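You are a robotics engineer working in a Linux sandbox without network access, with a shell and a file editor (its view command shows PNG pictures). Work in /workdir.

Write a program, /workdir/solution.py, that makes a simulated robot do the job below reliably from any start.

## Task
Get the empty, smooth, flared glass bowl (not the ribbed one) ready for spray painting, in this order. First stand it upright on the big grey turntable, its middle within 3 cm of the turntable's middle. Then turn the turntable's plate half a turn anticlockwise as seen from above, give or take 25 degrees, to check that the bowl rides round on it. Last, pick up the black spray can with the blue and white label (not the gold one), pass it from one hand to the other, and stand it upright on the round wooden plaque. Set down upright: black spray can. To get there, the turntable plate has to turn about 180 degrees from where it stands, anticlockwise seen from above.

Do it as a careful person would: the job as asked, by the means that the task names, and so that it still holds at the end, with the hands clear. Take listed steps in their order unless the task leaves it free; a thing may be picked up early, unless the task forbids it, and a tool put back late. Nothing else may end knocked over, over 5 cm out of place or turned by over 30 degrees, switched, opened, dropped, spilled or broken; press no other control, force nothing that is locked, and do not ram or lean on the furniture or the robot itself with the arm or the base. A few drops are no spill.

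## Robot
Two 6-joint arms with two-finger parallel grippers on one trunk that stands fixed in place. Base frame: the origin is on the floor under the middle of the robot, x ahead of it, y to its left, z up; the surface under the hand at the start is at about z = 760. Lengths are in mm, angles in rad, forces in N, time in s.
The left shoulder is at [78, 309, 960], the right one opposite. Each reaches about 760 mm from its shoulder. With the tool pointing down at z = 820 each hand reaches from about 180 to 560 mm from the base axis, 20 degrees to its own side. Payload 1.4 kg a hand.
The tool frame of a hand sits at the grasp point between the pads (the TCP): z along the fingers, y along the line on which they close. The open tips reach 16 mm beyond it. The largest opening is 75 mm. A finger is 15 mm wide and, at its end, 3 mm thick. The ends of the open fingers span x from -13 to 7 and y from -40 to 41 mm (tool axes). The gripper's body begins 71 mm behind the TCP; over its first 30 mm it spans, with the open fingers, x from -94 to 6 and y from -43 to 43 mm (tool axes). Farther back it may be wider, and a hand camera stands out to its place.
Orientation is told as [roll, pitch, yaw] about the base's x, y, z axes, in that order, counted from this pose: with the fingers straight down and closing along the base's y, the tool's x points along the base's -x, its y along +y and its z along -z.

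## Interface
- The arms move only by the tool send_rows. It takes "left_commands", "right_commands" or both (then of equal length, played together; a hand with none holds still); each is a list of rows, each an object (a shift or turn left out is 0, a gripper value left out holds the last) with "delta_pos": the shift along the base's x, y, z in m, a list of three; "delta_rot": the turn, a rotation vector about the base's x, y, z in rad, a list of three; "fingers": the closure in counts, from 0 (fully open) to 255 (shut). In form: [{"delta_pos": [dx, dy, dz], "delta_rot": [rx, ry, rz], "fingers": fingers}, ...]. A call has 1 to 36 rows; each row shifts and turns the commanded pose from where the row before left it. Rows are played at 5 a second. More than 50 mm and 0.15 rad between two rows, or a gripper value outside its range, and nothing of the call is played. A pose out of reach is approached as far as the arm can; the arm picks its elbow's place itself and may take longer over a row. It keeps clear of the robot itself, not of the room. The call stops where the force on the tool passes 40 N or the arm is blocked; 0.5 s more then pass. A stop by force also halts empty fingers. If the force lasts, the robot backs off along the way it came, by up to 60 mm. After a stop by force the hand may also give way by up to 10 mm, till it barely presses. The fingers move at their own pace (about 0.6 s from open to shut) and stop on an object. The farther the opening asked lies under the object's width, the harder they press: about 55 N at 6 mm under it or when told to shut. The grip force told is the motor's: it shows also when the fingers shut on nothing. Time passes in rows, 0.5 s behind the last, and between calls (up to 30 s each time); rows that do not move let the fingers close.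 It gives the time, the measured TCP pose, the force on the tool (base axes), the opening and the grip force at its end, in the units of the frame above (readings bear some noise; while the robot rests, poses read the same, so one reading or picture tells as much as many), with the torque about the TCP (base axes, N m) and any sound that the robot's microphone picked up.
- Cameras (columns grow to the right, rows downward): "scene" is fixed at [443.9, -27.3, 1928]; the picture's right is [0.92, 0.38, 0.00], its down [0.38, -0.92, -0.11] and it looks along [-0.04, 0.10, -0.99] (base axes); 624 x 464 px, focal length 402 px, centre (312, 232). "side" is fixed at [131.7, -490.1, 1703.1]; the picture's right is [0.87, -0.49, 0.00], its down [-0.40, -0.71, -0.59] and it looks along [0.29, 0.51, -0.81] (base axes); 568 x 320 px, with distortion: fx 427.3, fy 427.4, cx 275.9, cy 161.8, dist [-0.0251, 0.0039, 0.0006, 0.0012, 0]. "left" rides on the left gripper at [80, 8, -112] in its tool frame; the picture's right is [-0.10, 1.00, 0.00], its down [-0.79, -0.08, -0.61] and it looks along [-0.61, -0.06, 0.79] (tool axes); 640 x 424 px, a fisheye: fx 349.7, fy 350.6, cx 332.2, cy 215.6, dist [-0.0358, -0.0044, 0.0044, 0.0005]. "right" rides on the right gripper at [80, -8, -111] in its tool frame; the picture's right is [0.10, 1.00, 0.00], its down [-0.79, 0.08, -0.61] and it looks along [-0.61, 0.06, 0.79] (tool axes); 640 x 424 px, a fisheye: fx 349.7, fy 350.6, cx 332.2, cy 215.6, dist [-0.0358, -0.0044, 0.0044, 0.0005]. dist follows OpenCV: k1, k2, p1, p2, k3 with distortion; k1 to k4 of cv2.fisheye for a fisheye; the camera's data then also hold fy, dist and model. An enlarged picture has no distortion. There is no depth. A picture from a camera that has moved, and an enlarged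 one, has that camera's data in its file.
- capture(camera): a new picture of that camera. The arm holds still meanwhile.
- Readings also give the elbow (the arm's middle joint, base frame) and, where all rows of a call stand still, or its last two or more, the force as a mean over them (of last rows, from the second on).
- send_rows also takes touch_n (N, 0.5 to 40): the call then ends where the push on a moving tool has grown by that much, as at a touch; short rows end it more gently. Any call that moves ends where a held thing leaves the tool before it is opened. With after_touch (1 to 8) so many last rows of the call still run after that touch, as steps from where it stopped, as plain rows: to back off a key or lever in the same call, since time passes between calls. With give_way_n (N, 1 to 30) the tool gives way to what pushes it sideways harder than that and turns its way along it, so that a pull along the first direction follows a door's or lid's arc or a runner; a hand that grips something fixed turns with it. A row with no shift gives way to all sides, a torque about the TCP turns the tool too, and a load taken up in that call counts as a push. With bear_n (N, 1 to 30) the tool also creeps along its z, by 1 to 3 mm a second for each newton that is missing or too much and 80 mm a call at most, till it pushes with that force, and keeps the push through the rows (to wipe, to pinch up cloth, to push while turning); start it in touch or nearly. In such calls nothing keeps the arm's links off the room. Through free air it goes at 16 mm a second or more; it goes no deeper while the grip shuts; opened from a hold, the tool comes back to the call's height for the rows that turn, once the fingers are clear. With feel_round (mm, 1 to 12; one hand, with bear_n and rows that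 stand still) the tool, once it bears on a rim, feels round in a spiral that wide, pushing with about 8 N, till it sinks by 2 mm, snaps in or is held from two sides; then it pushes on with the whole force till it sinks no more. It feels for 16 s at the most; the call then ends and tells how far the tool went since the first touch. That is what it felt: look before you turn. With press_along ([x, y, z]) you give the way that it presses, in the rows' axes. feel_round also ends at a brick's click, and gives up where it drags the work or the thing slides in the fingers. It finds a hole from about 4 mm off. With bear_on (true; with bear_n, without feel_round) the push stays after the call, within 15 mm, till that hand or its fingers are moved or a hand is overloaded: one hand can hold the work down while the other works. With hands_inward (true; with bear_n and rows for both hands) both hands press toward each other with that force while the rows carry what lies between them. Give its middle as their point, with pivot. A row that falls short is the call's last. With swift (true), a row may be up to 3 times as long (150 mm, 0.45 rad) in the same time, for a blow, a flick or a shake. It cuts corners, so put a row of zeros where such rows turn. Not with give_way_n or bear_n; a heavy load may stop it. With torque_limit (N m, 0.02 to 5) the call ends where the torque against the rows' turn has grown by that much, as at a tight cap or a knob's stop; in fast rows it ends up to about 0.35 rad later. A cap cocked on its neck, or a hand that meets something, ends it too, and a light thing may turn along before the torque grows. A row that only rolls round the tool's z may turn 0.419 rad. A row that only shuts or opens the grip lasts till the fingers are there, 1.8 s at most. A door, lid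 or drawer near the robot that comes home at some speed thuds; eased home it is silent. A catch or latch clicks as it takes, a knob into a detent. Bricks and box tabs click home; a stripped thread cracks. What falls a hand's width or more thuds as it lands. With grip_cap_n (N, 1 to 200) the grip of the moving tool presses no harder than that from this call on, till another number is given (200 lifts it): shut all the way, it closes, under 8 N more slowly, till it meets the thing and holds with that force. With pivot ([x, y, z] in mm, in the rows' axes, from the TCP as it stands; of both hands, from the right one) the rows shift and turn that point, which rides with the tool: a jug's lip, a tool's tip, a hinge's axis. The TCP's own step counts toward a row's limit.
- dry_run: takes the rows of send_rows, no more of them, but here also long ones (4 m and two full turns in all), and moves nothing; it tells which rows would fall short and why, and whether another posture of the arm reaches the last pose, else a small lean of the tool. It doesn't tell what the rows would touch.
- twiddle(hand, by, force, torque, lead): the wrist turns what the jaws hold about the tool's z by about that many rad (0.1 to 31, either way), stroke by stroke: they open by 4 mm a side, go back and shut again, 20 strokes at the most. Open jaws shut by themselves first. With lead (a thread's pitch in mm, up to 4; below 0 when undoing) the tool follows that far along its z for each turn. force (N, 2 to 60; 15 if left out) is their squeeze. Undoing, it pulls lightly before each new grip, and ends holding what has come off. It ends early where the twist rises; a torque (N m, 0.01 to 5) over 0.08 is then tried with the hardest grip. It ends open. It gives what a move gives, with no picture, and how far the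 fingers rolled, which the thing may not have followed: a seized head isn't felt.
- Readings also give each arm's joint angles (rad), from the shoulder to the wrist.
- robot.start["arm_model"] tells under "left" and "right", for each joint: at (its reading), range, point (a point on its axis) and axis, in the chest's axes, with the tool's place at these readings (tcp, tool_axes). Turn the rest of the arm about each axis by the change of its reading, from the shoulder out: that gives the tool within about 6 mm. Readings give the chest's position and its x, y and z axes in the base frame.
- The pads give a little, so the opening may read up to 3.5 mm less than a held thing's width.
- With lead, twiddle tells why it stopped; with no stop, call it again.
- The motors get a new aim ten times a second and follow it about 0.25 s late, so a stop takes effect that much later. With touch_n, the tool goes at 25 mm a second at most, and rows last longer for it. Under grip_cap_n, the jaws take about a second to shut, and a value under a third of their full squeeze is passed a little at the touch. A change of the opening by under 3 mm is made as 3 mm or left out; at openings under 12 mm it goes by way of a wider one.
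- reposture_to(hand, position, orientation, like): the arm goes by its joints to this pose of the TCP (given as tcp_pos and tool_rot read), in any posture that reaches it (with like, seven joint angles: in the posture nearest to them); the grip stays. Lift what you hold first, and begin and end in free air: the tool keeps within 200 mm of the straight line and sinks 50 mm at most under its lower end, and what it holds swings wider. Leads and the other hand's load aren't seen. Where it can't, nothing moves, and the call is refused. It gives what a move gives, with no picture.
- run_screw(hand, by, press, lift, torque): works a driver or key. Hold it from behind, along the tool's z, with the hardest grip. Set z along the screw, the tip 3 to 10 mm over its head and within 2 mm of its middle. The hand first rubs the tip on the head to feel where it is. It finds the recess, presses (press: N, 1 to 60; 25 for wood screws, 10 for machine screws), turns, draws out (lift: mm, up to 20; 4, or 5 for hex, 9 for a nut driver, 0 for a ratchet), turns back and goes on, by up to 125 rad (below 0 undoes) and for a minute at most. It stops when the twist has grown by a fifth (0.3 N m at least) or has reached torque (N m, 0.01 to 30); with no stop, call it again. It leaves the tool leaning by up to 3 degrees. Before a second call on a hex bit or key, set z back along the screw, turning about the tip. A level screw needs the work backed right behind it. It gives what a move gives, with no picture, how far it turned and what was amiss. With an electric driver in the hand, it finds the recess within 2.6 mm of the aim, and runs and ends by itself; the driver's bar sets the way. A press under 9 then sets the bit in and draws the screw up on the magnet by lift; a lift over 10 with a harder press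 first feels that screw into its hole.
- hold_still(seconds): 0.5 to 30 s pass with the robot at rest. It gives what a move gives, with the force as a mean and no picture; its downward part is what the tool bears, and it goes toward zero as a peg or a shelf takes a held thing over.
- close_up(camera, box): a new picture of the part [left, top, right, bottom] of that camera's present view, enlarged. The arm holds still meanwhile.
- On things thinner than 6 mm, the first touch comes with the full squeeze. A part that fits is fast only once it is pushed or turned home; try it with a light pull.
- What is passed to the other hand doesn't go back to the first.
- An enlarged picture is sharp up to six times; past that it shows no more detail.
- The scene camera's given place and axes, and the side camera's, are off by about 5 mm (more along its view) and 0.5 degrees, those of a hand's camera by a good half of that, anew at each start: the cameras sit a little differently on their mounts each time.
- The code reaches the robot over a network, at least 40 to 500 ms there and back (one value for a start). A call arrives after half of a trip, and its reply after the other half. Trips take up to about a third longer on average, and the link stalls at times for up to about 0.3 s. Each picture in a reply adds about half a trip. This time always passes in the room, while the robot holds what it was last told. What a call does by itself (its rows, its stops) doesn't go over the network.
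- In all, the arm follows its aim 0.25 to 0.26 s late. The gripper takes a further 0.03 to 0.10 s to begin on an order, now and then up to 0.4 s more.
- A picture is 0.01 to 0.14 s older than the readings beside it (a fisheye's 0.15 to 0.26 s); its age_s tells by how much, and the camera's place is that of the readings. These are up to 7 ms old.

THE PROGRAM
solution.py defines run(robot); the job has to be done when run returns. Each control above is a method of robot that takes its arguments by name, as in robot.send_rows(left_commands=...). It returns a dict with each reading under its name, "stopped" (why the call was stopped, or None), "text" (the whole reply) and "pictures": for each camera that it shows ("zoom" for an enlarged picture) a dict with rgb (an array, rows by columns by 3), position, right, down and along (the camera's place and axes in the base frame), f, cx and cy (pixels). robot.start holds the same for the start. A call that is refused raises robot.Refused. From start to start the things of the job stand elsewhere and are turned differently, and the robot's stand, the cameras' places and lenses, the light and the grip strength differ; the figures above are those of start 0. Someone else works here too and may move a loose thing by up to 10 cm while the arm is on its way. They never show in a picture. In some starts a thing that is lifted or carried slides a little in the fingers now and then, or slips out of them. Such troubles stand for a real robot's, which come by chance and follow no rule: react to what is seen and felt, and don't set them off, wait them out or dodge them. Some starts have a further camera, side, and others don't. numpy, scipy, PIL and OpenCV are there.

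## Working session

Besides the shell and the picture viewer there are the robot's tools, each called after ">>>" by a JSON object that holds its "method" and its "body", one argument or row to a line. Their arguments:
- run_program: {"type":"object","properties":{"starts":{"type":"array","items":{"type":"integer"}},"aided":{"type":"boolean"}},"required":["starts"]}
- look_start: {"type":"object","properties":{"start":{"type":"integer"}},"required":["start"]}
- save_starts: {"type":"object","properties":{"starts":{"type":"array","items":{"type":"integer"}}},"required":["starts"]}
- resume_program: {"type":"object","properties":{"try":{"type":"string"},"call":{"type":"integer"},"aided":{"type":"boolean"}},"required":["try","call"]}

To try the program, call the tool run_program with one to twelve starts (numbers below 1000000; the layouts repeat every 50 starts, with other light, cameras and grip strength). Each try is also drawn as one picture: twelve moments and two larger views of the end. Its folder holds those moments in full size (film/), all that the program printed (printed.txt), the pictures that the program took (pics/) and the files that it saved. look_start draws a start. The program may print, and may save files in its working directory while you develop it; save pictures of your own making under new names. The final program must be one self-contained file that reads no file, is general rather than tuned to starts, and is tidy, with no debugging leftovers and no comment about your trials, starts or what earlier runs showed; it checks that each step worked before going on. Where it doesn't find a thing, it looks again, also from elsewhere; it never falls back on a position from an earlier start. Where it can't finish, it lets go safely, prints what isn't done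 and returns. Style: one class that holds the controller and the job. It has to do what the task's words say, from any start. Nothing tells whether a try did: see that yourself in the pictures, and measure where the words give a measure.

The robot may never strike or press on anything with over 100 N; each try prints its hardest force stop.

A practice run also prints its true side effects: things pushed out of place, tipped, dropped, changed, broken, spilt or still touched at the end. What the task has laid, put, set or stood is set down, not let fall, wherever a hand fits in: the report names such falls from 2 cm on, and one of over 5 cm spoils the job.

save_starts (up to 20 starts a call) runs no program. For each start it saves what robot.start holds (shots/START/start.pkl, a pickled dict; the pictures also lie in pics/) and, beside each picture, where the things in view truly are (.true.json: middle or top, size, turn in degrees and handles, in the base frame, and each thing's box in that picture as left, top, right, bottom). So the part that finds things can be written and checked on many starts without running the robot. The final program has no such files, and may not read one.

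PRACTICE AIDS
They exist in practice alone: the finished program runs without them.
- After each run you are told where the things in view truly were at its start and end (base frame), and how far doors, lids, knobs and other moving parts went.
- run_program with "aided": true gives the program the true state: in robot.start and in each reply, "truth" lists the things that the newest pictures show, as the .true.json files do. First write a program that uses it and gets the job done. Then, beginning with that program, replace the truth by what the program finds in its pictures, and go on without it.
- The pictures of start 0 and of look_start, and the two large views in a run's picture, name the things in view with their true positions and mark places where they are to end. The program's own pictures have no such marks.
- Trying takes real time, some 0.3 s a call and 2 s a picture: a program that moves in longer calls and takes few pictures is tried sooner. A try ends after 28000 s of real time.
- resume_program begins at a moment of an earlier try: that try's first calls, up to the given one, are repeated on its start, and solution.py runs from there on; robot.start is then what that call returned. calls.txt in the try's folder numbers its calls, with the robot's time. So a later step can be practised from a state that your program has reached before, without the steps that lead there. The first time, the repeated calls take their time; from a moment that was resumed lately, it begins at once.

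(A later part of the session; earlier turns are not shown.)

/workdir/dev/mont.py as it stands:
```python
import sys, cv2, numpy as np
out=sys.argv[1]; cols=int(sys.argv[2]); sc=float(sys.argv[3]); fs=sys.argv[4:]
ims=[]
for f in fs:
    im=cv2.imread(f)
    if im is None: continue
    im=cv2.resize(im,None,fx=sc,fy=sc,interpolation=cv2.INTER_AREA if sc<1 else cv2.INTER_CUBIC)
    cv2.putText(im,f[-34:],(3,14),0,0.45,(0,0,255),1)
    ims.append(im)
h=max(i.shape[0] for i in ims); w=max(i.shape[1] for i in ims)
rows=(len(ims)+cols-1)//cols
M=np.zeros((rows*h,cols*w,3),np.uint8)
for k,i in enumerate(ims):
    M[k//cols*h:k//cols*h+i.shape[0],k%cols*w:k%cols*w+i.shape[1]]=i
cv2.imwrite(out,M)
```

>>> {"method": "run_program", "body": {
  "starts": [4,5,9,10,11,12,13,16],
  "aided": true
}}

```text
start 4: the program ran to its end; ended at 288 s after 164 calls; force stops 0; side effects: none; picture: runs/015_start4/film.png
truly, at the start (base frame, mm): flared bowl middle [544.0, -306.0, 807.0], turned -145.0 degrees; turntable top [344.0, -544.0, 786.0], turned -135.0 degrees; turntable plate middle [344.0, -544.0, 782.0], turned to 0.0 degrees (shut 0.0, open 360.0); black spray paint can middle [313.0, -96.0, 873.0], turned 40.0 degrees; round wooden plaque middle [173.0, -243.0, 766.0], turned 158.0 degrees; black can trigger middle [289.0, -116.0, 960.0], turned to -0.0 degrees (shut 0.0, open 17.0); painting turntable middle [344.0, -544.0, 768.0], turned -135.0 degrees
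truly, at the end (base frame, mm): flared bowl middle [340.0, -543.0, 833.0], turned 26.0 degrees; turntable top [344.0, -544.0, 786.0], turned 39.0 degrees; turntable plate middle [344.0, -544.0, 782.0], turned to 174.3 degrees (shut 0.0, open 360.0); black spray paint can middle [201.0, -242.0, 885.0], turned 76.0 degrees; round wooden plaque middle [173.0, -244.0, 766.0], turned 158.0 degrees; outlet switch middle [185.0, -765.0, 798.0], turned to 14.0 degrees (shut -14.0, open 14.0); painting turntable middle [344.0, -544.0, 768.0], turned -135.0 degrees; sanding block middle [42.0, -728.0, 775.0], turned -60.0 degrees; glue gun plug middle [240.0, -820.0, 801.0], turned -135.0 degrees
truly, parts that move: turntable plate turns from 0 (shut) to 360 (open) degrees: 0 at the start, 0 to 174.3 on the way, 174.3 at the end; black can trigger turns from 0 (shut) to 17 (open) degrees: -0 at the start, -0 to -0 on the way, -0 at the end; outlet switch turns from -14 (shut) to 14 (open) degrees: 14 at the start, 14 to 14 on the way, 14 at the end; loaded glue stick slides from 0 (shut) to 100 (open) mm: 30 at the start, 30 to 30 on the way, 30 at the end; wire stand turns from 0 (shut) to 60 (open) degrees: -0 at the start, -0 to -0 on the way, -0 at the end; glue gun trigger turns from 0 (shut) to 18 (open) degrees: -0 at the start, -0 to -0 on the way, -0 at the end; desk fan speed dial turns from 0 (shut) to 120 (open) degrees: 0 at the start, 0 to 0 on the way, 0 at the end
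Done.

start 5: the program ran to its end; ended at 2087 s after 707 calls; force stops 0; side effects: black paint tipped; black paint on the floor; black paint was dropped, not set down; picture: runs/015_start5/film.png
truly, at the start (base frame, mm): flared bowl middle [726.0, -56.0, 807.0], turned 149.0 degrees; turntable top [556.0, -191.0, 786.0], turned -135.0 degrees; turntable plate middle [556.0, -191.0, 782.0], turned to 0.0 degrees (shut 0.0, open 360.0); black spray paint can middle [551.0, 271.0, 873.0], turned 36.0 degrees; round wooden plaque middle [343.0, -47.0, 766.0], turned 117.0 degrees; black can trigger middle [526.0, 253.0, 960.0], turned to -0.0 degrees (shut 0.0, open 17.0); sanding block middle [255.0, -375.0, 775.0], turned -60.0 degrees; outlet switch middle [397.0, -412.0, 798.0], turned to 14.0 degrees (shut -14.0, open 14.0); art brush middle [233.0, -445.0, 764.0], turned -47.0 degrees; glue gun plug middle [453.0, -467.0, 801.0], turned -135.0 degrees; art brush middle [209.0, -470.0, 764.0], turned -43.0 degrees
truly, at the end (base frame, mm): flared bowl middle [558.0, -191.0, 833.0], turned -40.0 degrees; turntable top [556.0, -191.0, 786.0], turned 37.0 degrees; turntable plate middle [556.0, -191.0, 782.0], turned to 172.4 degrees (shut 0.0, open 360.0); black spray paint can middle [869.0, -473.0, 33.0], turned 138.0 degrees; round wooden plaque middle [343.0, -47.0, 766.0], turned 117.0 degrees; brush pot middle [226.0, -594.0, 809.0], turned -135.0 degrees; art brush middle [209.0, -470.0, 764.0], turned -43.0 degrees; art brush middle [233.0, -445.0, 764.0], turned -47.0 degrees; desk fan vanes middle [466.0, -685.0, 1025.0], turned to 0.0 degrees (shut 0.0, open 180.0); sanding block middle [255.0, -375.0, 775.0],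 turned -60.0 degrees; lid middle [149.0, -926.0, 979.0], turned -125.0 degrees; outlet switch middle [397.0, -412.0, 798.0], turned to 14.0 degrees (shut -14.0, open 14.0); glue gun plug middle [453.0, -467.0, 801.0], turned -135.0 degrees; wood stain tin middle [149.0, -926.0, 918.0], turned -125.0 degrees; desk fan middle [459.0, -726.0, 959.0], turned 170.0 degrees
truly, parts that move: turntable plate turns from 0 (shut) to 360 (open) degrees: 0 at the start, -0.2 to 172.4 on the way, 172.4 at the end; black can trigger turns from 0 (shut) to 17 (open) degrees: -0 at the start, -0 to -0 on the way, -0 at the end; outlet switch turns from -14 (shut) to 14 (open) degrees: 14 at the start, 14 to 14 on the way, 14 at the end; desk fan vanes turns from 0 (shut) to 180 (open) degrees: 0 at the start, 0 to 0 on the way, 0 at the end; wire stand turns from 0 (shut) to 60 (open) degrees: -0 at the start, -0 to -0 on the way, -0 at the end; loaded glue stick slides from 0 (shut) to 100 (open) mm: 30 at the start, 30 to 30 on the way, 30 at the end; glue gun trigger turns from 0 (shut) to 18 (open) degrees: -0 at the start, -0 to -0 on the way, -0 at the end; desk fan speed dial turns from 0 (shut) to 120 (open) degrees: 0 at the start, 0 to 0 on the way, 0 at the end
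Setback: the right hand cannot bring the can to the plaque.
Setback: the can is nowhere to be seen.
Setback: the can is nowhere to be seen.
Setback: the can is nowhere to be seen.
Setback: the can is nowhere to be seen.
Setback: the can is nowhere to be seen.
Setback: the can is nowhere to be seen.
Setback: the can is nowhere to be seen.
Setback: the can is nowhere to be seen.
Setback: the can is nowhere to be seen.
Setback: the can is nowhere to be seen.
Setback: the can is nowhere to be seen.
Setback: the can is nowhere to be seen.
Setback: the can is nowhere to be seen.
Setback: the can is nowhere to be seen.
Setback: the can is nowhere to be seen.
Setback: the can is nowhere to be seen.
Not done: the can is not passed over and stood on the plaque.

start 9: the program ran to its end; ended at 631 s after 338 calls; force stops 0; side effects: none; picture: runs/015_start9/film.png
truly, at the start (base frame, mm): flared bowl middle [626.0, 18.0, 807.0], turned 109.0 degrees; turntable top [628.0, -242.0, 786.0], turned -90.0 degrees; turntable plate middle [628.0, -242.0, 782.0], turned to 0.0 degrees (shut 0.0, open 360.0); black spray paint can middle [439.0, 123.0, 873.0], turned 162.0 degrees; round wooden plaque middle [381.0, -60.0, 766.0], turned 166.0 degrees; black can trigger middle [468.0, 113.0, 960.0], turned to -0.0 degrees (shut 0.0, open 17.0); ribbed bowl middle [638.0, 302.0, 804.0], turned -90.0 degrees; bag of wooden balls middle [646.0, 322.0, 776.0], its own corners [[580.0, 280.0, 774.0], [643.0, 245.0, 770.0], [707.0, 353.0, 802.0], [643.0, 389.0, 805.0]], 86% lying open
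truly, at the end (base frame, mm): flared bowl middle [622.0, -239.0, 833.0], turned -74.0 degrees; turntable top [628.0, -242.0, 786.0], turned 91.0 degrees; turntable plate middle [628.0, -242.0, 782.0], turned to 180.9 degrees (shut 0.0, open 360.0); black spray paint can middle [378.0, -73.0, 885.0], turned 90.0 degrees; round wooden plaque middle [381.0, -60.0, 766.0], turned 166.0 degrees
truly, parts that move: turntable plate turns from 0 (shut) to 360 (open) degrees: 0 at the start, 0 to 182.2 on the way, 180.9 at the end; black can trigger turns from 0 (shut) to 17 (open) degrees: -0 at the start, -0 to -0 on the way, -0 at the end; wire stand turns from 0 (shut) to 60 (open) degrees: -0 at the start, -0 to -0 on the way, -0 at the end; glue gun trigger turns from 0 (shut) to 18 (open) degrees: -0 at the start, -0 to -0 on the way, -0 at the end; loaded glue stick slides from 0 (shut) to 100 (open) mm: 30 at the start, 30 to 30 on the way, 30 at the end; outlet switch turns from -14 (shut) to 14 (open) degrees: 14 at the start, 14 to 14 on the way, 14 at the end
Setback: there is no clear way for the right arm.
Setback: there is no clear way for the right arm.
Setback: there is no clear way for the right arm.
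Setback: there is no clear way for the right arm.
Done.

start 10: the program ran to its end; ended at 352 s after 181 calls; force stops 0; side effects: none; picture: runs/015_start10/film.png
truly, at the start (base frame, mm): flared bowl middle [595.0, 178.0, 807.0], turned 8.0 degrees; turntable top [578.0, -142.0, 786.0], turned -90.0 degrees; turntable plate middle [578.0, -142.0, 782.0], turned to 0.0 degrees (shut 0.0, open 360.0); black spray paint can middle [413.0, 154.0, 873.0], turned -160.0 degrees; round wooden plaque middle [373.0, -123.0, 766.0], turned 7.0 degrees; black can trigger middle [442.0, 165.0, 960.0], turned to -0.0 degrees (shut 0.0, open 17.0); ribbed bowl middle [588.0, 402.0, 804.0], turned -90.0 degrees; bag of wooden balls middle [596.0, 422.0, 776.0], its own corners [[530.0, 380.0, 774.0], [593.0, 345.0, 770.0], [657.0, 453.0, 802.0], [593.0, 489.0, 805.0]], 86% lying open
truly, at the end (base frame, mm): flared bowl middle [579.0, -138.0, 833.0], turned 148.0 degrees; turntable top [578.0, -142.0, 786.0], turned 85.0 degrees; turntable plate middle [578.0, -142.0, 782.0], turned to 175.4 degrees (shut 0.0, open 360.0); black spray paint can middle [368.0, -139.0, 885.0], turned -164.0 degrees; round wooden plaque middle [373.0, -123.0, 766.0], turned 7.0 degrees
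truly, parts that move: turntable plate turns from 0 (shut) to 360 (open) degrees: 0 at the start, 0 to 175.9 on the way, 175.4 at the end; black can trigger turns from 0 (shut) to 17 (open) degrees: -0 at the start, -0 to -0 on the way, -0 at the end; outlet switch turns from -14 (shut) to 14 (open) degrees: 14 at the start, 14 to 14 on the way, 14 at the end; wire stand turns from 0 (shut) to 60 (open) degrees: -0 at the start, -0 to -0 on the way, -0 at the end; glue gun trigger turns from 0 (shut) to 18 (open) degrees: -0 at the start, -0 to -0 on the way, -0 at the end; loaded glue stick slides from 0 (shut) to 100 (open) mm: 30 at the start, 30 to 30 on the way, 30 at the end
Done.

start 11: the program ran to its end; ended at 420 s after 204 calls; force stops 0; side effects: none; picture: runs/015_start11/film.png
truly, at the start (base frame, mm): flared bowl middle [565.0, 131.0, 807.0], turned -175.0 degrees; turntable top [528.0, -142.0, 786.0], turned -90.0 degrees; turntable plate middle [528.0, -142.0, 782.0], turned to 0.0 degrees (shut 0.0, open 360.0); black spray paint can middle [371.0, 167.0, 874.0], turned -114.0 degrees; round wooden plaque middle [223.0, -149.0, 766.0], turned 30.0 degrees; black can trigger middle [383.0, 195.0, 960.0], turned to -0.0 degrees (shut 0.0, open 17.0); ribbed bowl middle [538.0, 402.0, 804.0], turned -90.0 degrees; bag of wooden balls middle [546.0, 422.0, 776.0], its own corners [[480.0, 380.0, 774.0], [543.0, 345.0, 770.0], [607.0, 453.0, 802.0], [543.0, 489.0, 805.0]], 86% lying open; sanding block middle [445.0, -485.0, 775.0], turned -15.0 degrees; outlet switch middle [572.0, -410.0, 798.0], turned to 14.0 degrees (shut -14.0, open 14.0)
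truly, at the end (base frame, mm): flared bowl middle [532.0, -139.0, 833.0], turned -5.0 degrees; turntable top [528.0, -142.0, 786.0], turned 81.0 degrees; turntable plate middle [528.0, -142.0, 782.0], turned to 171.1 degrees (shut 0.0, open 360.0); black spray paint can middle [216.0, -144.0, 885.0], turned -143.0 degrees; round wooden plaque middle [223.0, -149.0, 766.0], turned 30.0 degrees; black can trigger middle [240.0, -126.0, 972.0], turned to -0.0 degrees (shut 0.0, open 17.0)
truly, parts that move: turntable plate turns from 0 (shut) to 360 (open) degrees: 0 at the start, -2.3 to 171.7 on the way, 171.1 at the end; black can trigger turns from 0 (shut) to 17 (open) degrees: -0 at the start, -0 to -0 on the way, -0 at the end; outlet switch turns from -14 (shut) to 14 (open) degrees: 14 at the start, 14 to 14 on the way, 14 at the end; loaded glue stick slides from 0 (shut) to 100 (open) mm: 30 at the start, 30 to 30 on the way, 30 at the end; glue gun trigger turns from 0 (shut) to 18 (open) degrees: -0 at the start, -0 to -0 on the way, -0 at the end; wire stand turns from 0 (shut) to 60 (open) degrees: -0 at the start, -0 to -0 on the way, -0 at the end; desk fan speed dial turns from 0 (shut) to 120 (open) degrees: 0 at the start, 0 to 0 on the way, 0 at the end
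Setback: there is no clear way for the left arm.
Setback: the right arm did not get there: stopped in row 10 (right hand): the held thing left the tool; the commanded pose is now the measured one.
Done.

start 12: the program ran to its end; ended at 312 s after 165 calls; force stops 0; side effects: none; picture: runs/015_start12/film.png
truly, at the start (base frame, mm): flared bowl middle [453.0, -327.0, 807.0], turned 143.0 degrees; turntable top [273.0, -474.0, 786.0], turned -135.0 degrees; turntable plate middle [273.0, -474.0, 782.0], turned to 0.0 degrees (shut 0.0, open 360.0); black spray paint can middle [412.0, 1.0, 873.0], turned -78.0 degrees; round wooden plaque middle [250.0, -211.0, 766.0], turned 142.0 degrees; painting turntable middle [273.0, -474.0, 768.0], turned -135.0 degrees; black can trigger middle [405.0, 32.0, 960.0], turned to -0.0 degrees (shut 0.0, open 17.0); loaded glue stick middle [542.0, -564.0, 852.0], slid to 30.0 (shut 0.0, open 100.0); glue gun middle [542.0, -537.0, 790.0], turned -90.0 degrees; glue gun trigger middle [542.0, -540.0, 798.0], turned to -0.0 degrees (shut 0.0, open 18.0); sheet of paper middle [565.0, -480.0, 762.0], its own corners [[625.0, -368.0, 775.0], [487.0, -377.0, 760.0], [501.0, -592.0, 760.0], [637.0, -584.0, 777.0]], 100% lying open; outlet switch middle [114.0, -695.0, 798.0], turned to 14.0 degrees (shut -14.0, open 14.0)
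truly, at the end (base frame, mm): flared bowl middle [274.0, -475.0, 833.0], turned -98.0 degrees; turntable top [273.0, -474.0, 786.0], turned 43.0 degrees; turntable plate middle [273.0, -474.0, 782.0], turned to 177.7 degrees (shut 0.0, open 360.0); black spray paint can middle [245.0, -214.0, 885.0], turned -105.0 degrees; round wooden plaque middle [251.0, -211.0, 766.0], turned 142.0 degrees; outlet switch middle [114.0, -695.0, 798.0], turned to 14.0 degrees (shut -14.0, open 14.0); glue gun plug middle [170.0, -750.0, 801.0], turned -135.0 degrees; sanding block middle [-28.0, -658.0, 775.0], turned -60.0 degrees; black can trigger middle [253.0, -185.0, 972.0], turned to -0.0 degrees (shut 0.0, open 17.0); desk fan vanes middle [183.0, -968.0, 1025.0], turned to 0.0 degrees (shut 0.0, open 180.0); art brush middle [-49.0, -728.0, 764.0], turned -47.0 degrees
truly, parts that move: turntable plate turns from 0 (shut) to 360 (open) degrees: 0 at the start, -2.4 to 177.7 on the way, 177.7 at the end; black can trigger turns from 0 (shut) to 17 (open) degrees: -0 at the start, -0 to -0 on the way, -0 at the end; loaded glue stick slides from 0 (shut) to 100 (open) mm: 30 at the start, 30 to 30 on the way, 30 at the end; glue gun trigger turns from 0 (shut) to 18 (open) degrees: -0 at the start, -0 to -0 on the way, -0 at the end; outlet switch turns from -14 (shut) to 14 (open) degrees: 14 at the start, 14 to 14 on the way, 14 at the end; wire stand turns from 0 (shut) to 60 (open) degrees: -0 at the start, -0 to -0 on the way, -0 at the end; desk fan vanes turns from 0 (shut) to 180 (open) degrees: 0 at the start, 0 to 0 on the way, 0 at the end
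Done.

start 13: the program ran to its end; ended at 412 s after 207 calls; force stops 0; side effects: none; picture: runs/015_start13/film.png
truly, at the start (base frame, mm): flared bowl middle [723.0, 8.0, 807.0], turned -136.0 degrees; turntable top [556.0, -191.0, 786.0], turned -135.0 degrees; turntable plate middle [556.0, -191.0, 782.0], turned to 0.0 degrees (shut 0.0, open 360.0); black spray paint can middle [646.0, 177.0, 873.0], turned -20.0 degrees; round wooden plaque middle [472.0, 188.0, 766.0], turned -130.0 degrees; black can trigger middle [617.0, 188.0, 960.0], turned to -0.0 degrees (shut 0.0, open 17.0); sanding block middle [255.0, -375.0, 775.0], turned -60.0 degrees; outlet switch middle [397.0, -412.0, 798.0], turned to 14.0 degrees (shut -14.0, open 14.0); art brush middle [233.0, -445.0, 764.0], turned -47.0 degrees; art brush middle [209.0, -470.0, 764.0], turned -43.0 degrees
truly, at the end (base frame, mm): flared bowl middle [561.0, -188.0, 833.0], turned 48.0 degrees; turntable top [556.0, -191.0, 786.0], turned 48.0 degrees; turntable plate middle [556.0, -191.0, 782.0], turned to 183.1 degrees (shut 0.0, open 360.0); black spray paint can middle [471.0, 191.0, 885.0], turned -89.0 degrees; round wooden plaque middle [472.0, 188.0, 766.0], turned -130.0 degrees; brush pot middle [226.0, -594.0, 809.0], turned -135.0 degrees; art brush middle [209.0, -470.0, 764.0], turned -43.0 degrees; art brush middle [233.0, -445.0, 764.0], turned -47.0 degrees; desk fan vanes middle [466.0, -685.0, 1025.0], turned to 0.0 degrees (shut 0.0, open 180.0); sanding block middle [255.0, -375.0, 775.0], turned -60.0 degrees; lid middle [148.0, -926.0, 979.0], turned -125.0 degrees; outlet switch middle [397.0, -412.0, 798.0], turned to 14.0 degrees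 (shut -14.0, open 14.0); wood stain tin middle [148.0, -926.0, 918.0], turned -125.0 degrees; glue gun plug middle [453.0, -467.0, 801.0], turned -135.0 degrees; desk fan middle [459.0, -726.0, 959.0], turned 170.0 degrees
truly, parts that move: turntable plate turns from 0 (shut) to 360 (open) degrees: 0 at the start, -4.3 to 183.1 on the way, 183.1 at the end; black can trigger turns from 0 (shut) to 17 (open) degrees: -0 at the start, -0 to -0 on the way, -0 at the end; outlet switch turns from -14 (shut) to 14 (open) degrees: 14 at the start, 14 to 14 on the way, 14 at the end; desk fan vanes turns from 0 (shut) to 180 (open) degrees: 0 at the start, 0 to 0 on the way, 0 at the end; loaded glue stick slides from 0 (shut) to 100 (open) mm: 30 at the start, 30 to 30 on the way, 30 at the end; glue gun trigger turns from 0 (shut) to 18 (open) degrees: -0 at the start, -0 to -0 on the way, -0 at the end; wire stand turns from 0 (shut) to 60 (open) degrees: -0 at the start, -0 to -0 on the way, -0 at the end; desk fan speed dial turns from 0 (shut) to 120 (open) degrees: 0 at the start, 0 to 0 on the way, 0 at the end
Setback: there is no clear way for the right arm.
Setback: there is no clear way for the right arm.
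Setback: there is no clear way for the right arm.
Done.

start 16: the program ran to its end; ended at 435 s after 229 calls; force stops 0; side effects: none; picture: runs/015_start16/film.png
truly, at the start (base frame, mm): flared bowl middle [706.0, 71.0, 807.0], turned -88.0 degrees; turntable top [728.0, -242.0, 786.0], turned -90.0 degrees; turntable plate middle [728.0, -242.0, 782.0], turned to 0.0 degrees (shut 0.0, open 360.0); black spray paint can middle [426.0, 194.0, 873.0], turned -51.0 degrees; round wooden plaque middle [484.0, -209.0, 766.0], turned 172.0 degrees; black can trigger middle [407.0, 218.0, 960.0], turned to -0.0 degrees (shut 0.0, open 17.0)
truly, at the end (base frame, mm): flared bowl middle [730.0, -240.0, 833.0], turned 95.0 degrees; turntable top [728.0, -242.0, 786.0], turned 92.0 degrees; turntable plate middle [728.0, -242.0, 782.0], turned to 181.8 degrees (shut 0.0, open 360.0); black spray paint can middle [490.0, -200.0, 885.0], turned -96.0 degrees; round wooden plaque middle [484.0, -209.0, 766.0], turned 172.0 degrees
truly, parts that move: turntable plate turns from 0 (shut) to 360 (open) degrees: 0 at the start, 0 to 182.1 on the way, 181.8 at the end; black can trigger turns from 0 (shut) to 17 (open) degrees: -0 at the start, -0 to -0 on the way, -0 at the end; outlet switch turns from -14 (shut) to 14 (open) degrees: 14 at the start, 14 to 14 on the way, 14 at the end; wire stand turns from 0 (shut) to 60 (open) degrees: -0 at the start, -0 to -0 on the way, -0 at the end; glue gun trigger turns from 0 (shut) to 18 (open) degrees: -0 at the start, -0 to -0 on the way, -0 at the end; loaded glue stick slides from 0 (shut) to 100 (open) mm: 30 at the start, 30 to 30 on the way, 30 at the end
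Done.
```

```bash
cd /workdir; sed -n '/DELIVER right plaque/,$p' runs/015_start5/log.txt | head -32 | cut -c1-190; python3 dev/mont.py tmp/b.png 3 0.75 $(ls runs/015_start5/v1[5-9]*.jpg | tail -5) runs/015_start5/film/$(ls runs/015_start5/film | sed -n 4p)
```

```text
#149 t323 DELIVER right plaque
#151 t323 INSPECT plaque sup 0.73 at [353.4 -42.8 760. ] | vs true [10.4  4.2 -0. ] tilt 0.0/0 z760.0
#151 t323 SAY Setback: the right hand cannot bring the can to the plaque.
#152 t335   r 5r  at [260. 153. 954.] miss [-0.1 -0.1  0. ] [ 0.1 -0.1  0.1] B5.5/6.3 F [-4. -1. -4.] w 65.4  
#154 t336 LOAD right can sup 0.70 change [-5.3 -3.8 -0.5] [-1.1  1.4 -0.3] | vs true [11.9  0.4 -4.8] tilt 0.7/1 z796.0 dyaw -2
#155 t337   r 1r  at [264. 155. 957.] miss [ 0.9 -0.6  2.6] [ 0.4 -0.2 -0.2] B5.5/5.5 F [-7. -1. -6.] w 65.4  
#155 t337 BRING right [250. 200. 760.]z[ 0.  0. 10.]
#156 t340   r 10r  at [218. 210. 949.] miss [ 0.7 -0.4 -4.1] [-0.5  0.2 -0.1] B5.5/5.4 F [ 0. -0. -5.] w 65.4  
#156 t340 SET_DOWN right 
#158 t341 LOAD right can sup 0.66 change [7.3 5.2 0.3] [ 1.4 -2.  -0.6] | vs true [13.5  6.3 -0.1] tilt 2.4/1 z786.0 dyaw -3
#159 t343   r 2r  at [217. 210. 940.] miss [0.7 0.4 5.5] [ 0.7 -1.1 -0.4] B5.5/5.7 F [-1.  0. -3.] w 65.4  
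#160 t344   r 1r  at [215. 209. 928.] miss [-1.4 -0.8 -6.6] [-0.7  0.5  0. ] B5.5/6.0 F [ 1.  1. -5.] w 65.4  
#161 t344   r 1r  at [217. 209. 933.] miss [ 0.8 -0.2 -2.1] [-0.2 -0.1  0. ] B5.5/6.5 F [ 0.  2. -6.] w 65.4  
#162 t347   r 9r  at [218. 209. 928.] miss [ 0.4 -0.4  6. ] [ 0.5 -0.2 -0.1] B5.5/6.2 F [-1.  0. -3.] w 65.4  
#162 t347 LET_GO right
#163 t349   r 5r  at [216. 206. 900.] miss [ -1.5  -3.3 -28. ] [-4.4 -0.2 -0.9] B-0.5/4.8 F [ 0.  0. -3.] w 65.4  
#164 t351   r 5r f0 at [215. 206. 912.] moved [-1.1 -0.1 11.7] [1.9 1.5 1.2] B-0.5/1.5 F [-2.  0. -2.] w 75.0  {'heard': 'thud'}
#165 t352   r 5r  at [216. 207. 917.] miss [0.7 1.3 4.5] [0.8 0.3 0.2] B0.0/1.1 F [ 6.  5. -4.] w 75.0  
#166 t356   r 12r  at [257. 169. 935.] miss [-1.3 -0.1  3.3] [ 0.8 -0.2  0.1] B0.0/0.0 F [-3. -1.  1.] w 75.0  
#167 t362   r 30r  at [ 270. -520. 1100.] miss [ 1.  -1.2  2.6] [0.  0.1 0.1] B0.0/0.8 F [ 1. -1.  1.] w 75.0  
#168 t364   r 7r  at [ 121. -554. 1121.] moved [-148.9  -34.7   21.5] [-17.7  11.8 -16. ] B0.0/0.4 F [ 2. -2.  4.] w 75.0  
#168 t364 SURVEY
#170 t364 INSPECT plate sup 0.85 at [ 564.8 -185.4  786. ] | vs true [ 8.8  5.6 -0. ] tilt 0.0/None z0
#171 t364 INSPECT plaque sup 0.74 at [353.5 -42.9 760. ] | vs true [10.5  4.1 -0. ] tilt 0.0/0 z760.0
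#172 t364 INSPECT bowl sup 0.92 at [ 565.7 -187.   786. ] | vs true [7.7 4.  0. ] tilt 0.0/0 z786.0
#173 t364 INSPECT can sup 0.00 at [262.3 181.9 760. ] | vs true [-606.7  654.9  840.5] tilt 0.0/90 z-12.0 dyaw -101
#174 t364 INSPECT can sup 0.18 at [899.1 141.  760. ] | vs true [ 30.1 614.  840.5] tilt 0.0/90 z-12.0 dyaw -126
#175 t364 INSPECT can sup 0.10 at [ 292.5 -490.5  760. ] | vs true [-576.5  -17.5  840.5] tilt 0.0/90 z-12.0 dyaw -117
#176 t364 INSPECT can sup 0.03 at [ 266.5 -251.2  760. ] | vs true [-602.5  221.8  840.5] tilt 0.0/90 z-12.0 dyaw -175
#177 t376   l 20r  at [251. 329. 864.] miss [0.1 0.6 0.4] [ 0.1  0.  -0.1] B0.0/-1.0 F [-0.  1.  2.] w 75.0  
#180 t384   l 20r  at [ 142.  514. 1107.] miss [-0.2 -1.9  1.5] [ 0.3  0.1 -0.1] B0.0/0.1 F [ 1.  1. -0.] w 75.0  
#181 t391   r 31r  at [ 184.   59. 1067.] miss [ 1.2 -1.2 -0.1] [-0.4  0.1  0.1] B0.0/1.0 F [ 0. -1.  1.] w 75.0  
```

View /workdir/tmp/b.png

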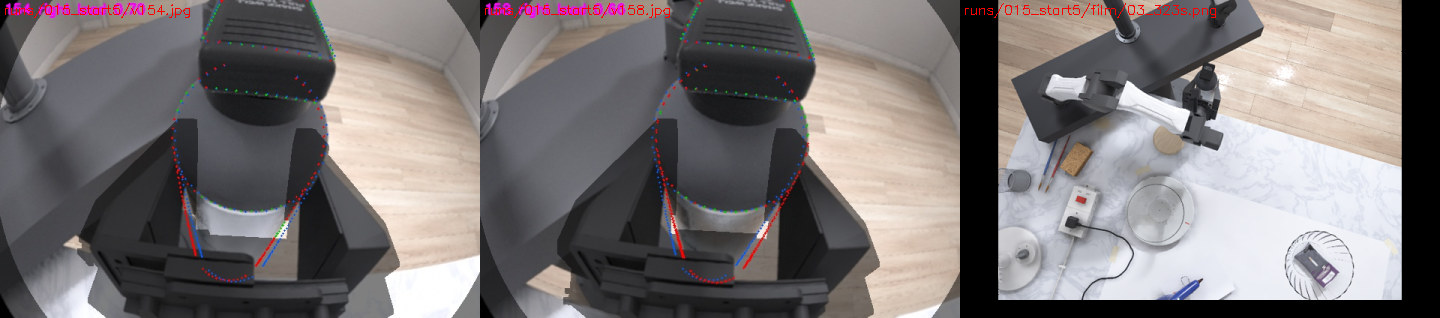

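```bash
cd /workdir; ls; wc -l dev/src/*.py; cat dev/src/00_head.py
```

```text
dev
pics
runs
shots
solution.py
start0
tmp
  148 dev/src/00_head.py
  253 dev/src/10_kin.py
  119 dev/src/20_move.py
  257 dev/src/30_vision.py
  103 dev/src/40_scene.py
   76 dev/src/45_survey.py
  175 dev/src/50_plan.py
  271 dev/src/60_job.py
 1402 total
"""Stands the flared glass bowl on the turntable, turns the plate half a turn, then passes the
black spray can from hand to hand and stands it on the wooden plaque.

Lengths are in mm and angles in rad. A pose is a 4 x 4 matrix in the base frame. A thing's pose
has its origin in the middle of its foot and z along its axis.
"""
import itertools

import cv2
import numpy as np
from numpy import pi, radians
from numpy.linalg import inv, norm
from scipy.ndimage import maximum_filter
from scipy.sparse.csgraph import dijkstra
from scipy.spatial.distance import cdist
from scipy.spatial.transform import Rotation

# The robot.
SIDE = {"left": 1.0, "right": -1.0}
OTHER = {"left": "right", "right": "left"}
UPPER_ARM, FOREARM, FOREARM_BEND = 264.0, 252.2, 0.2402
WRIST, HAND, TCP_OFFSET = 73.8, 166.4, 44.1
JOINT_LOW = np.array([-2.58, -1.53, 0.42, -1.536, -1.45, -2.059])
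JOINT_HIGH = np.array([2.58, 2.05, 3.05, 1.536, 1.45, 2.059])
SLAB_MIDDLE, SLAB_HALF = np.array([41.5, 0.0, 826.5]), np.array([121.5, 430.0, 33.5])
FINGERS_DOWN = np.diag([-1.0, 1.0, -1.0, 1.0])
OPEN_GAP = 75.0
LARGE_LEAD = 0.115  # a call counts as blocked if it ends with the tool turned much more than this from its command
COMPLIANCE = np.array([10.0, 10.5, 9.0, 78.0, 80.0, 70.0]) * 1e-6  # rad per N mm
FRICTION = np.array([3.0, 8.0, 5.0, 4.0, 4.0, 4.0]) * 1e-3  # the lead at which a joint starts to move

# The things.
TABLE = 760.0
PLATE_TOP, PLATE_R = 786.0, 119.0
PLAQUE_TOP, PLAQUE_R = 772.0, 60.0
BOWL_R, BOWL_H, BOWL_LEAN = 88.5, 92.5, radians(38)
RIBBED_R, RIBBED_H = 104.0, 87.0
CAN_R, CAN_H, CAN_SHOULDER, CAN_LABEL = 33.0, 227.0, 171.0, 165.0
HEAD_X, HEAD_Y, HEAD_FOOT = (-31.0, 19.0), 17.0, 211.0
TRIGGER = np.array([(-30, 0, 204, 9), (-35, 0, 192, 9), (-39, 0, 182, 8)], float)
WORK = ("plate", "plaque", "bowl", "can")

# The handling.
WEIGHT = {"bowl": 4.7, "can": 5.5}
CENTRE_HEIGHT = {"bowl": 40.0, "can": 105.0}
PRESS = 4.0
CARRY_HEIGHT = {"bowl": 24.0, "can": 30.0}
OPENING = {"bowl": 56.0, "can": OPEN_GAP}
STANDOFF = {"bowl": 75.0, "can": 60.0}
ROUNDS = 20
TURNS = np.arange(24) * pi / 12

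UP = np.array([0.0, 0.0, 1.0])


def unit(v):
    return v / (norm(v, axis=-1, keepdims=True) + 1e-12)


def wrap(angle):
    return (angle + pi) % (2 * pi) - pi


def vec(*parts):
    return np.stack(np.broadcast_arrays(*parts), -1).astype(float)


def pose(place=(0, 0, 0), turn=(0, 0, 0)):
    """Poses from places and rotation vectors."""
    place, turn = np.broadcast_arrays(np.asarray(place, float), np.asarray(turn, float))
    T = np.zeros(place.shape[:-1] + (4, 4))
    T[..., :3, :3] = Rotation.from_rotvec(turn.reshape(-1, 3).copy()).as_matrix().reshape(T[..., :3, :3].shape)
    T[..., :3, 3], T[..., 3, 3] = place, 1
    return T


def spin(angle):
    return pose(turn=vec(0, 0, angle))


def tool(place, heading, tilt, roll):
    """A tool pose that leans from straight down toward a heading and rolls about its fingers."""
    return pose(place) @ spin(heading) @ pose(turn=vec(0, -tilt, 0)) @ FINGERS_DOWN @ spin(roll)


def carry(T, points):
    """Points given in the frames T, in the base frame."""
    return np.asarray(points, float) @ np.swapaxes(T[..., :3, :3], -1, -2) + T[..., None, :3, 3]


def nudge(T, twist):
    """T shifted by twist[:3] and turned about its own origin by twist[3:], in base axes."""
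    twist = np.asarray(twist, float)
    moved = pose(turn=twist[..., 3:]) @ T
    moved[..., :3, 3] = T[..., :3, 3] + twist[..., :3]
    return moved


def between(A, B):
    """The twist that nudges A to B."""
    R = B[..., :3, :3] @ np.swapaxes(A[..., :3, :3], -1, -2)
    turn = Rotation.from_matrix(R.reshape(-1, 3, 3)).as_rotvec().reshape(R.shape[:-1])
    return np.concatenate([B[..., :3, 3] - A[..., :3, 3], turn], -1)


def raised(T, height):
    return pose(vec(0, 0, height)) @ T


def backed(T, distance):
    return T @ pose(vec(0, 0, -distance))


def lean(T):
    return float(np.arccos(np.clip(T[2, 2], -1, 1)))


def heading_of(T):
    return np.arctan2(T[..., 1, 0], T[..., 0, 0])


def upright(place, T):
    """The pose at a place that is level and heads like T."""
    return pose(place) @ spin(heading_of(T))


class Setback(Exception):
    """A step did not go as planned: look again and start it over."""


class Job:
    """The controller and the job."""

    def __init__(self, robot):
        self.robot = robot
        self.now = robot.start
        self.rng = np.random.default_rng(0)
        self.command = {hand: self.reading(hand) for hand in SIDE}
        self.sightings = {hand: [] for hand in SIDE}
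        self.mount = {}
        self.things = {}
        self.held = {hand: None for hand in SIDE}
        self.slab = SLAB_MIDDLE.copy()
        self.engaged = {hand: None for hand in SIDE}
        self.burden = {hand: 0.0 for hand in SIDE}
        self.overview = self.first_tick = self.giver = self.receiver = None
        self.turned = 0.0
```

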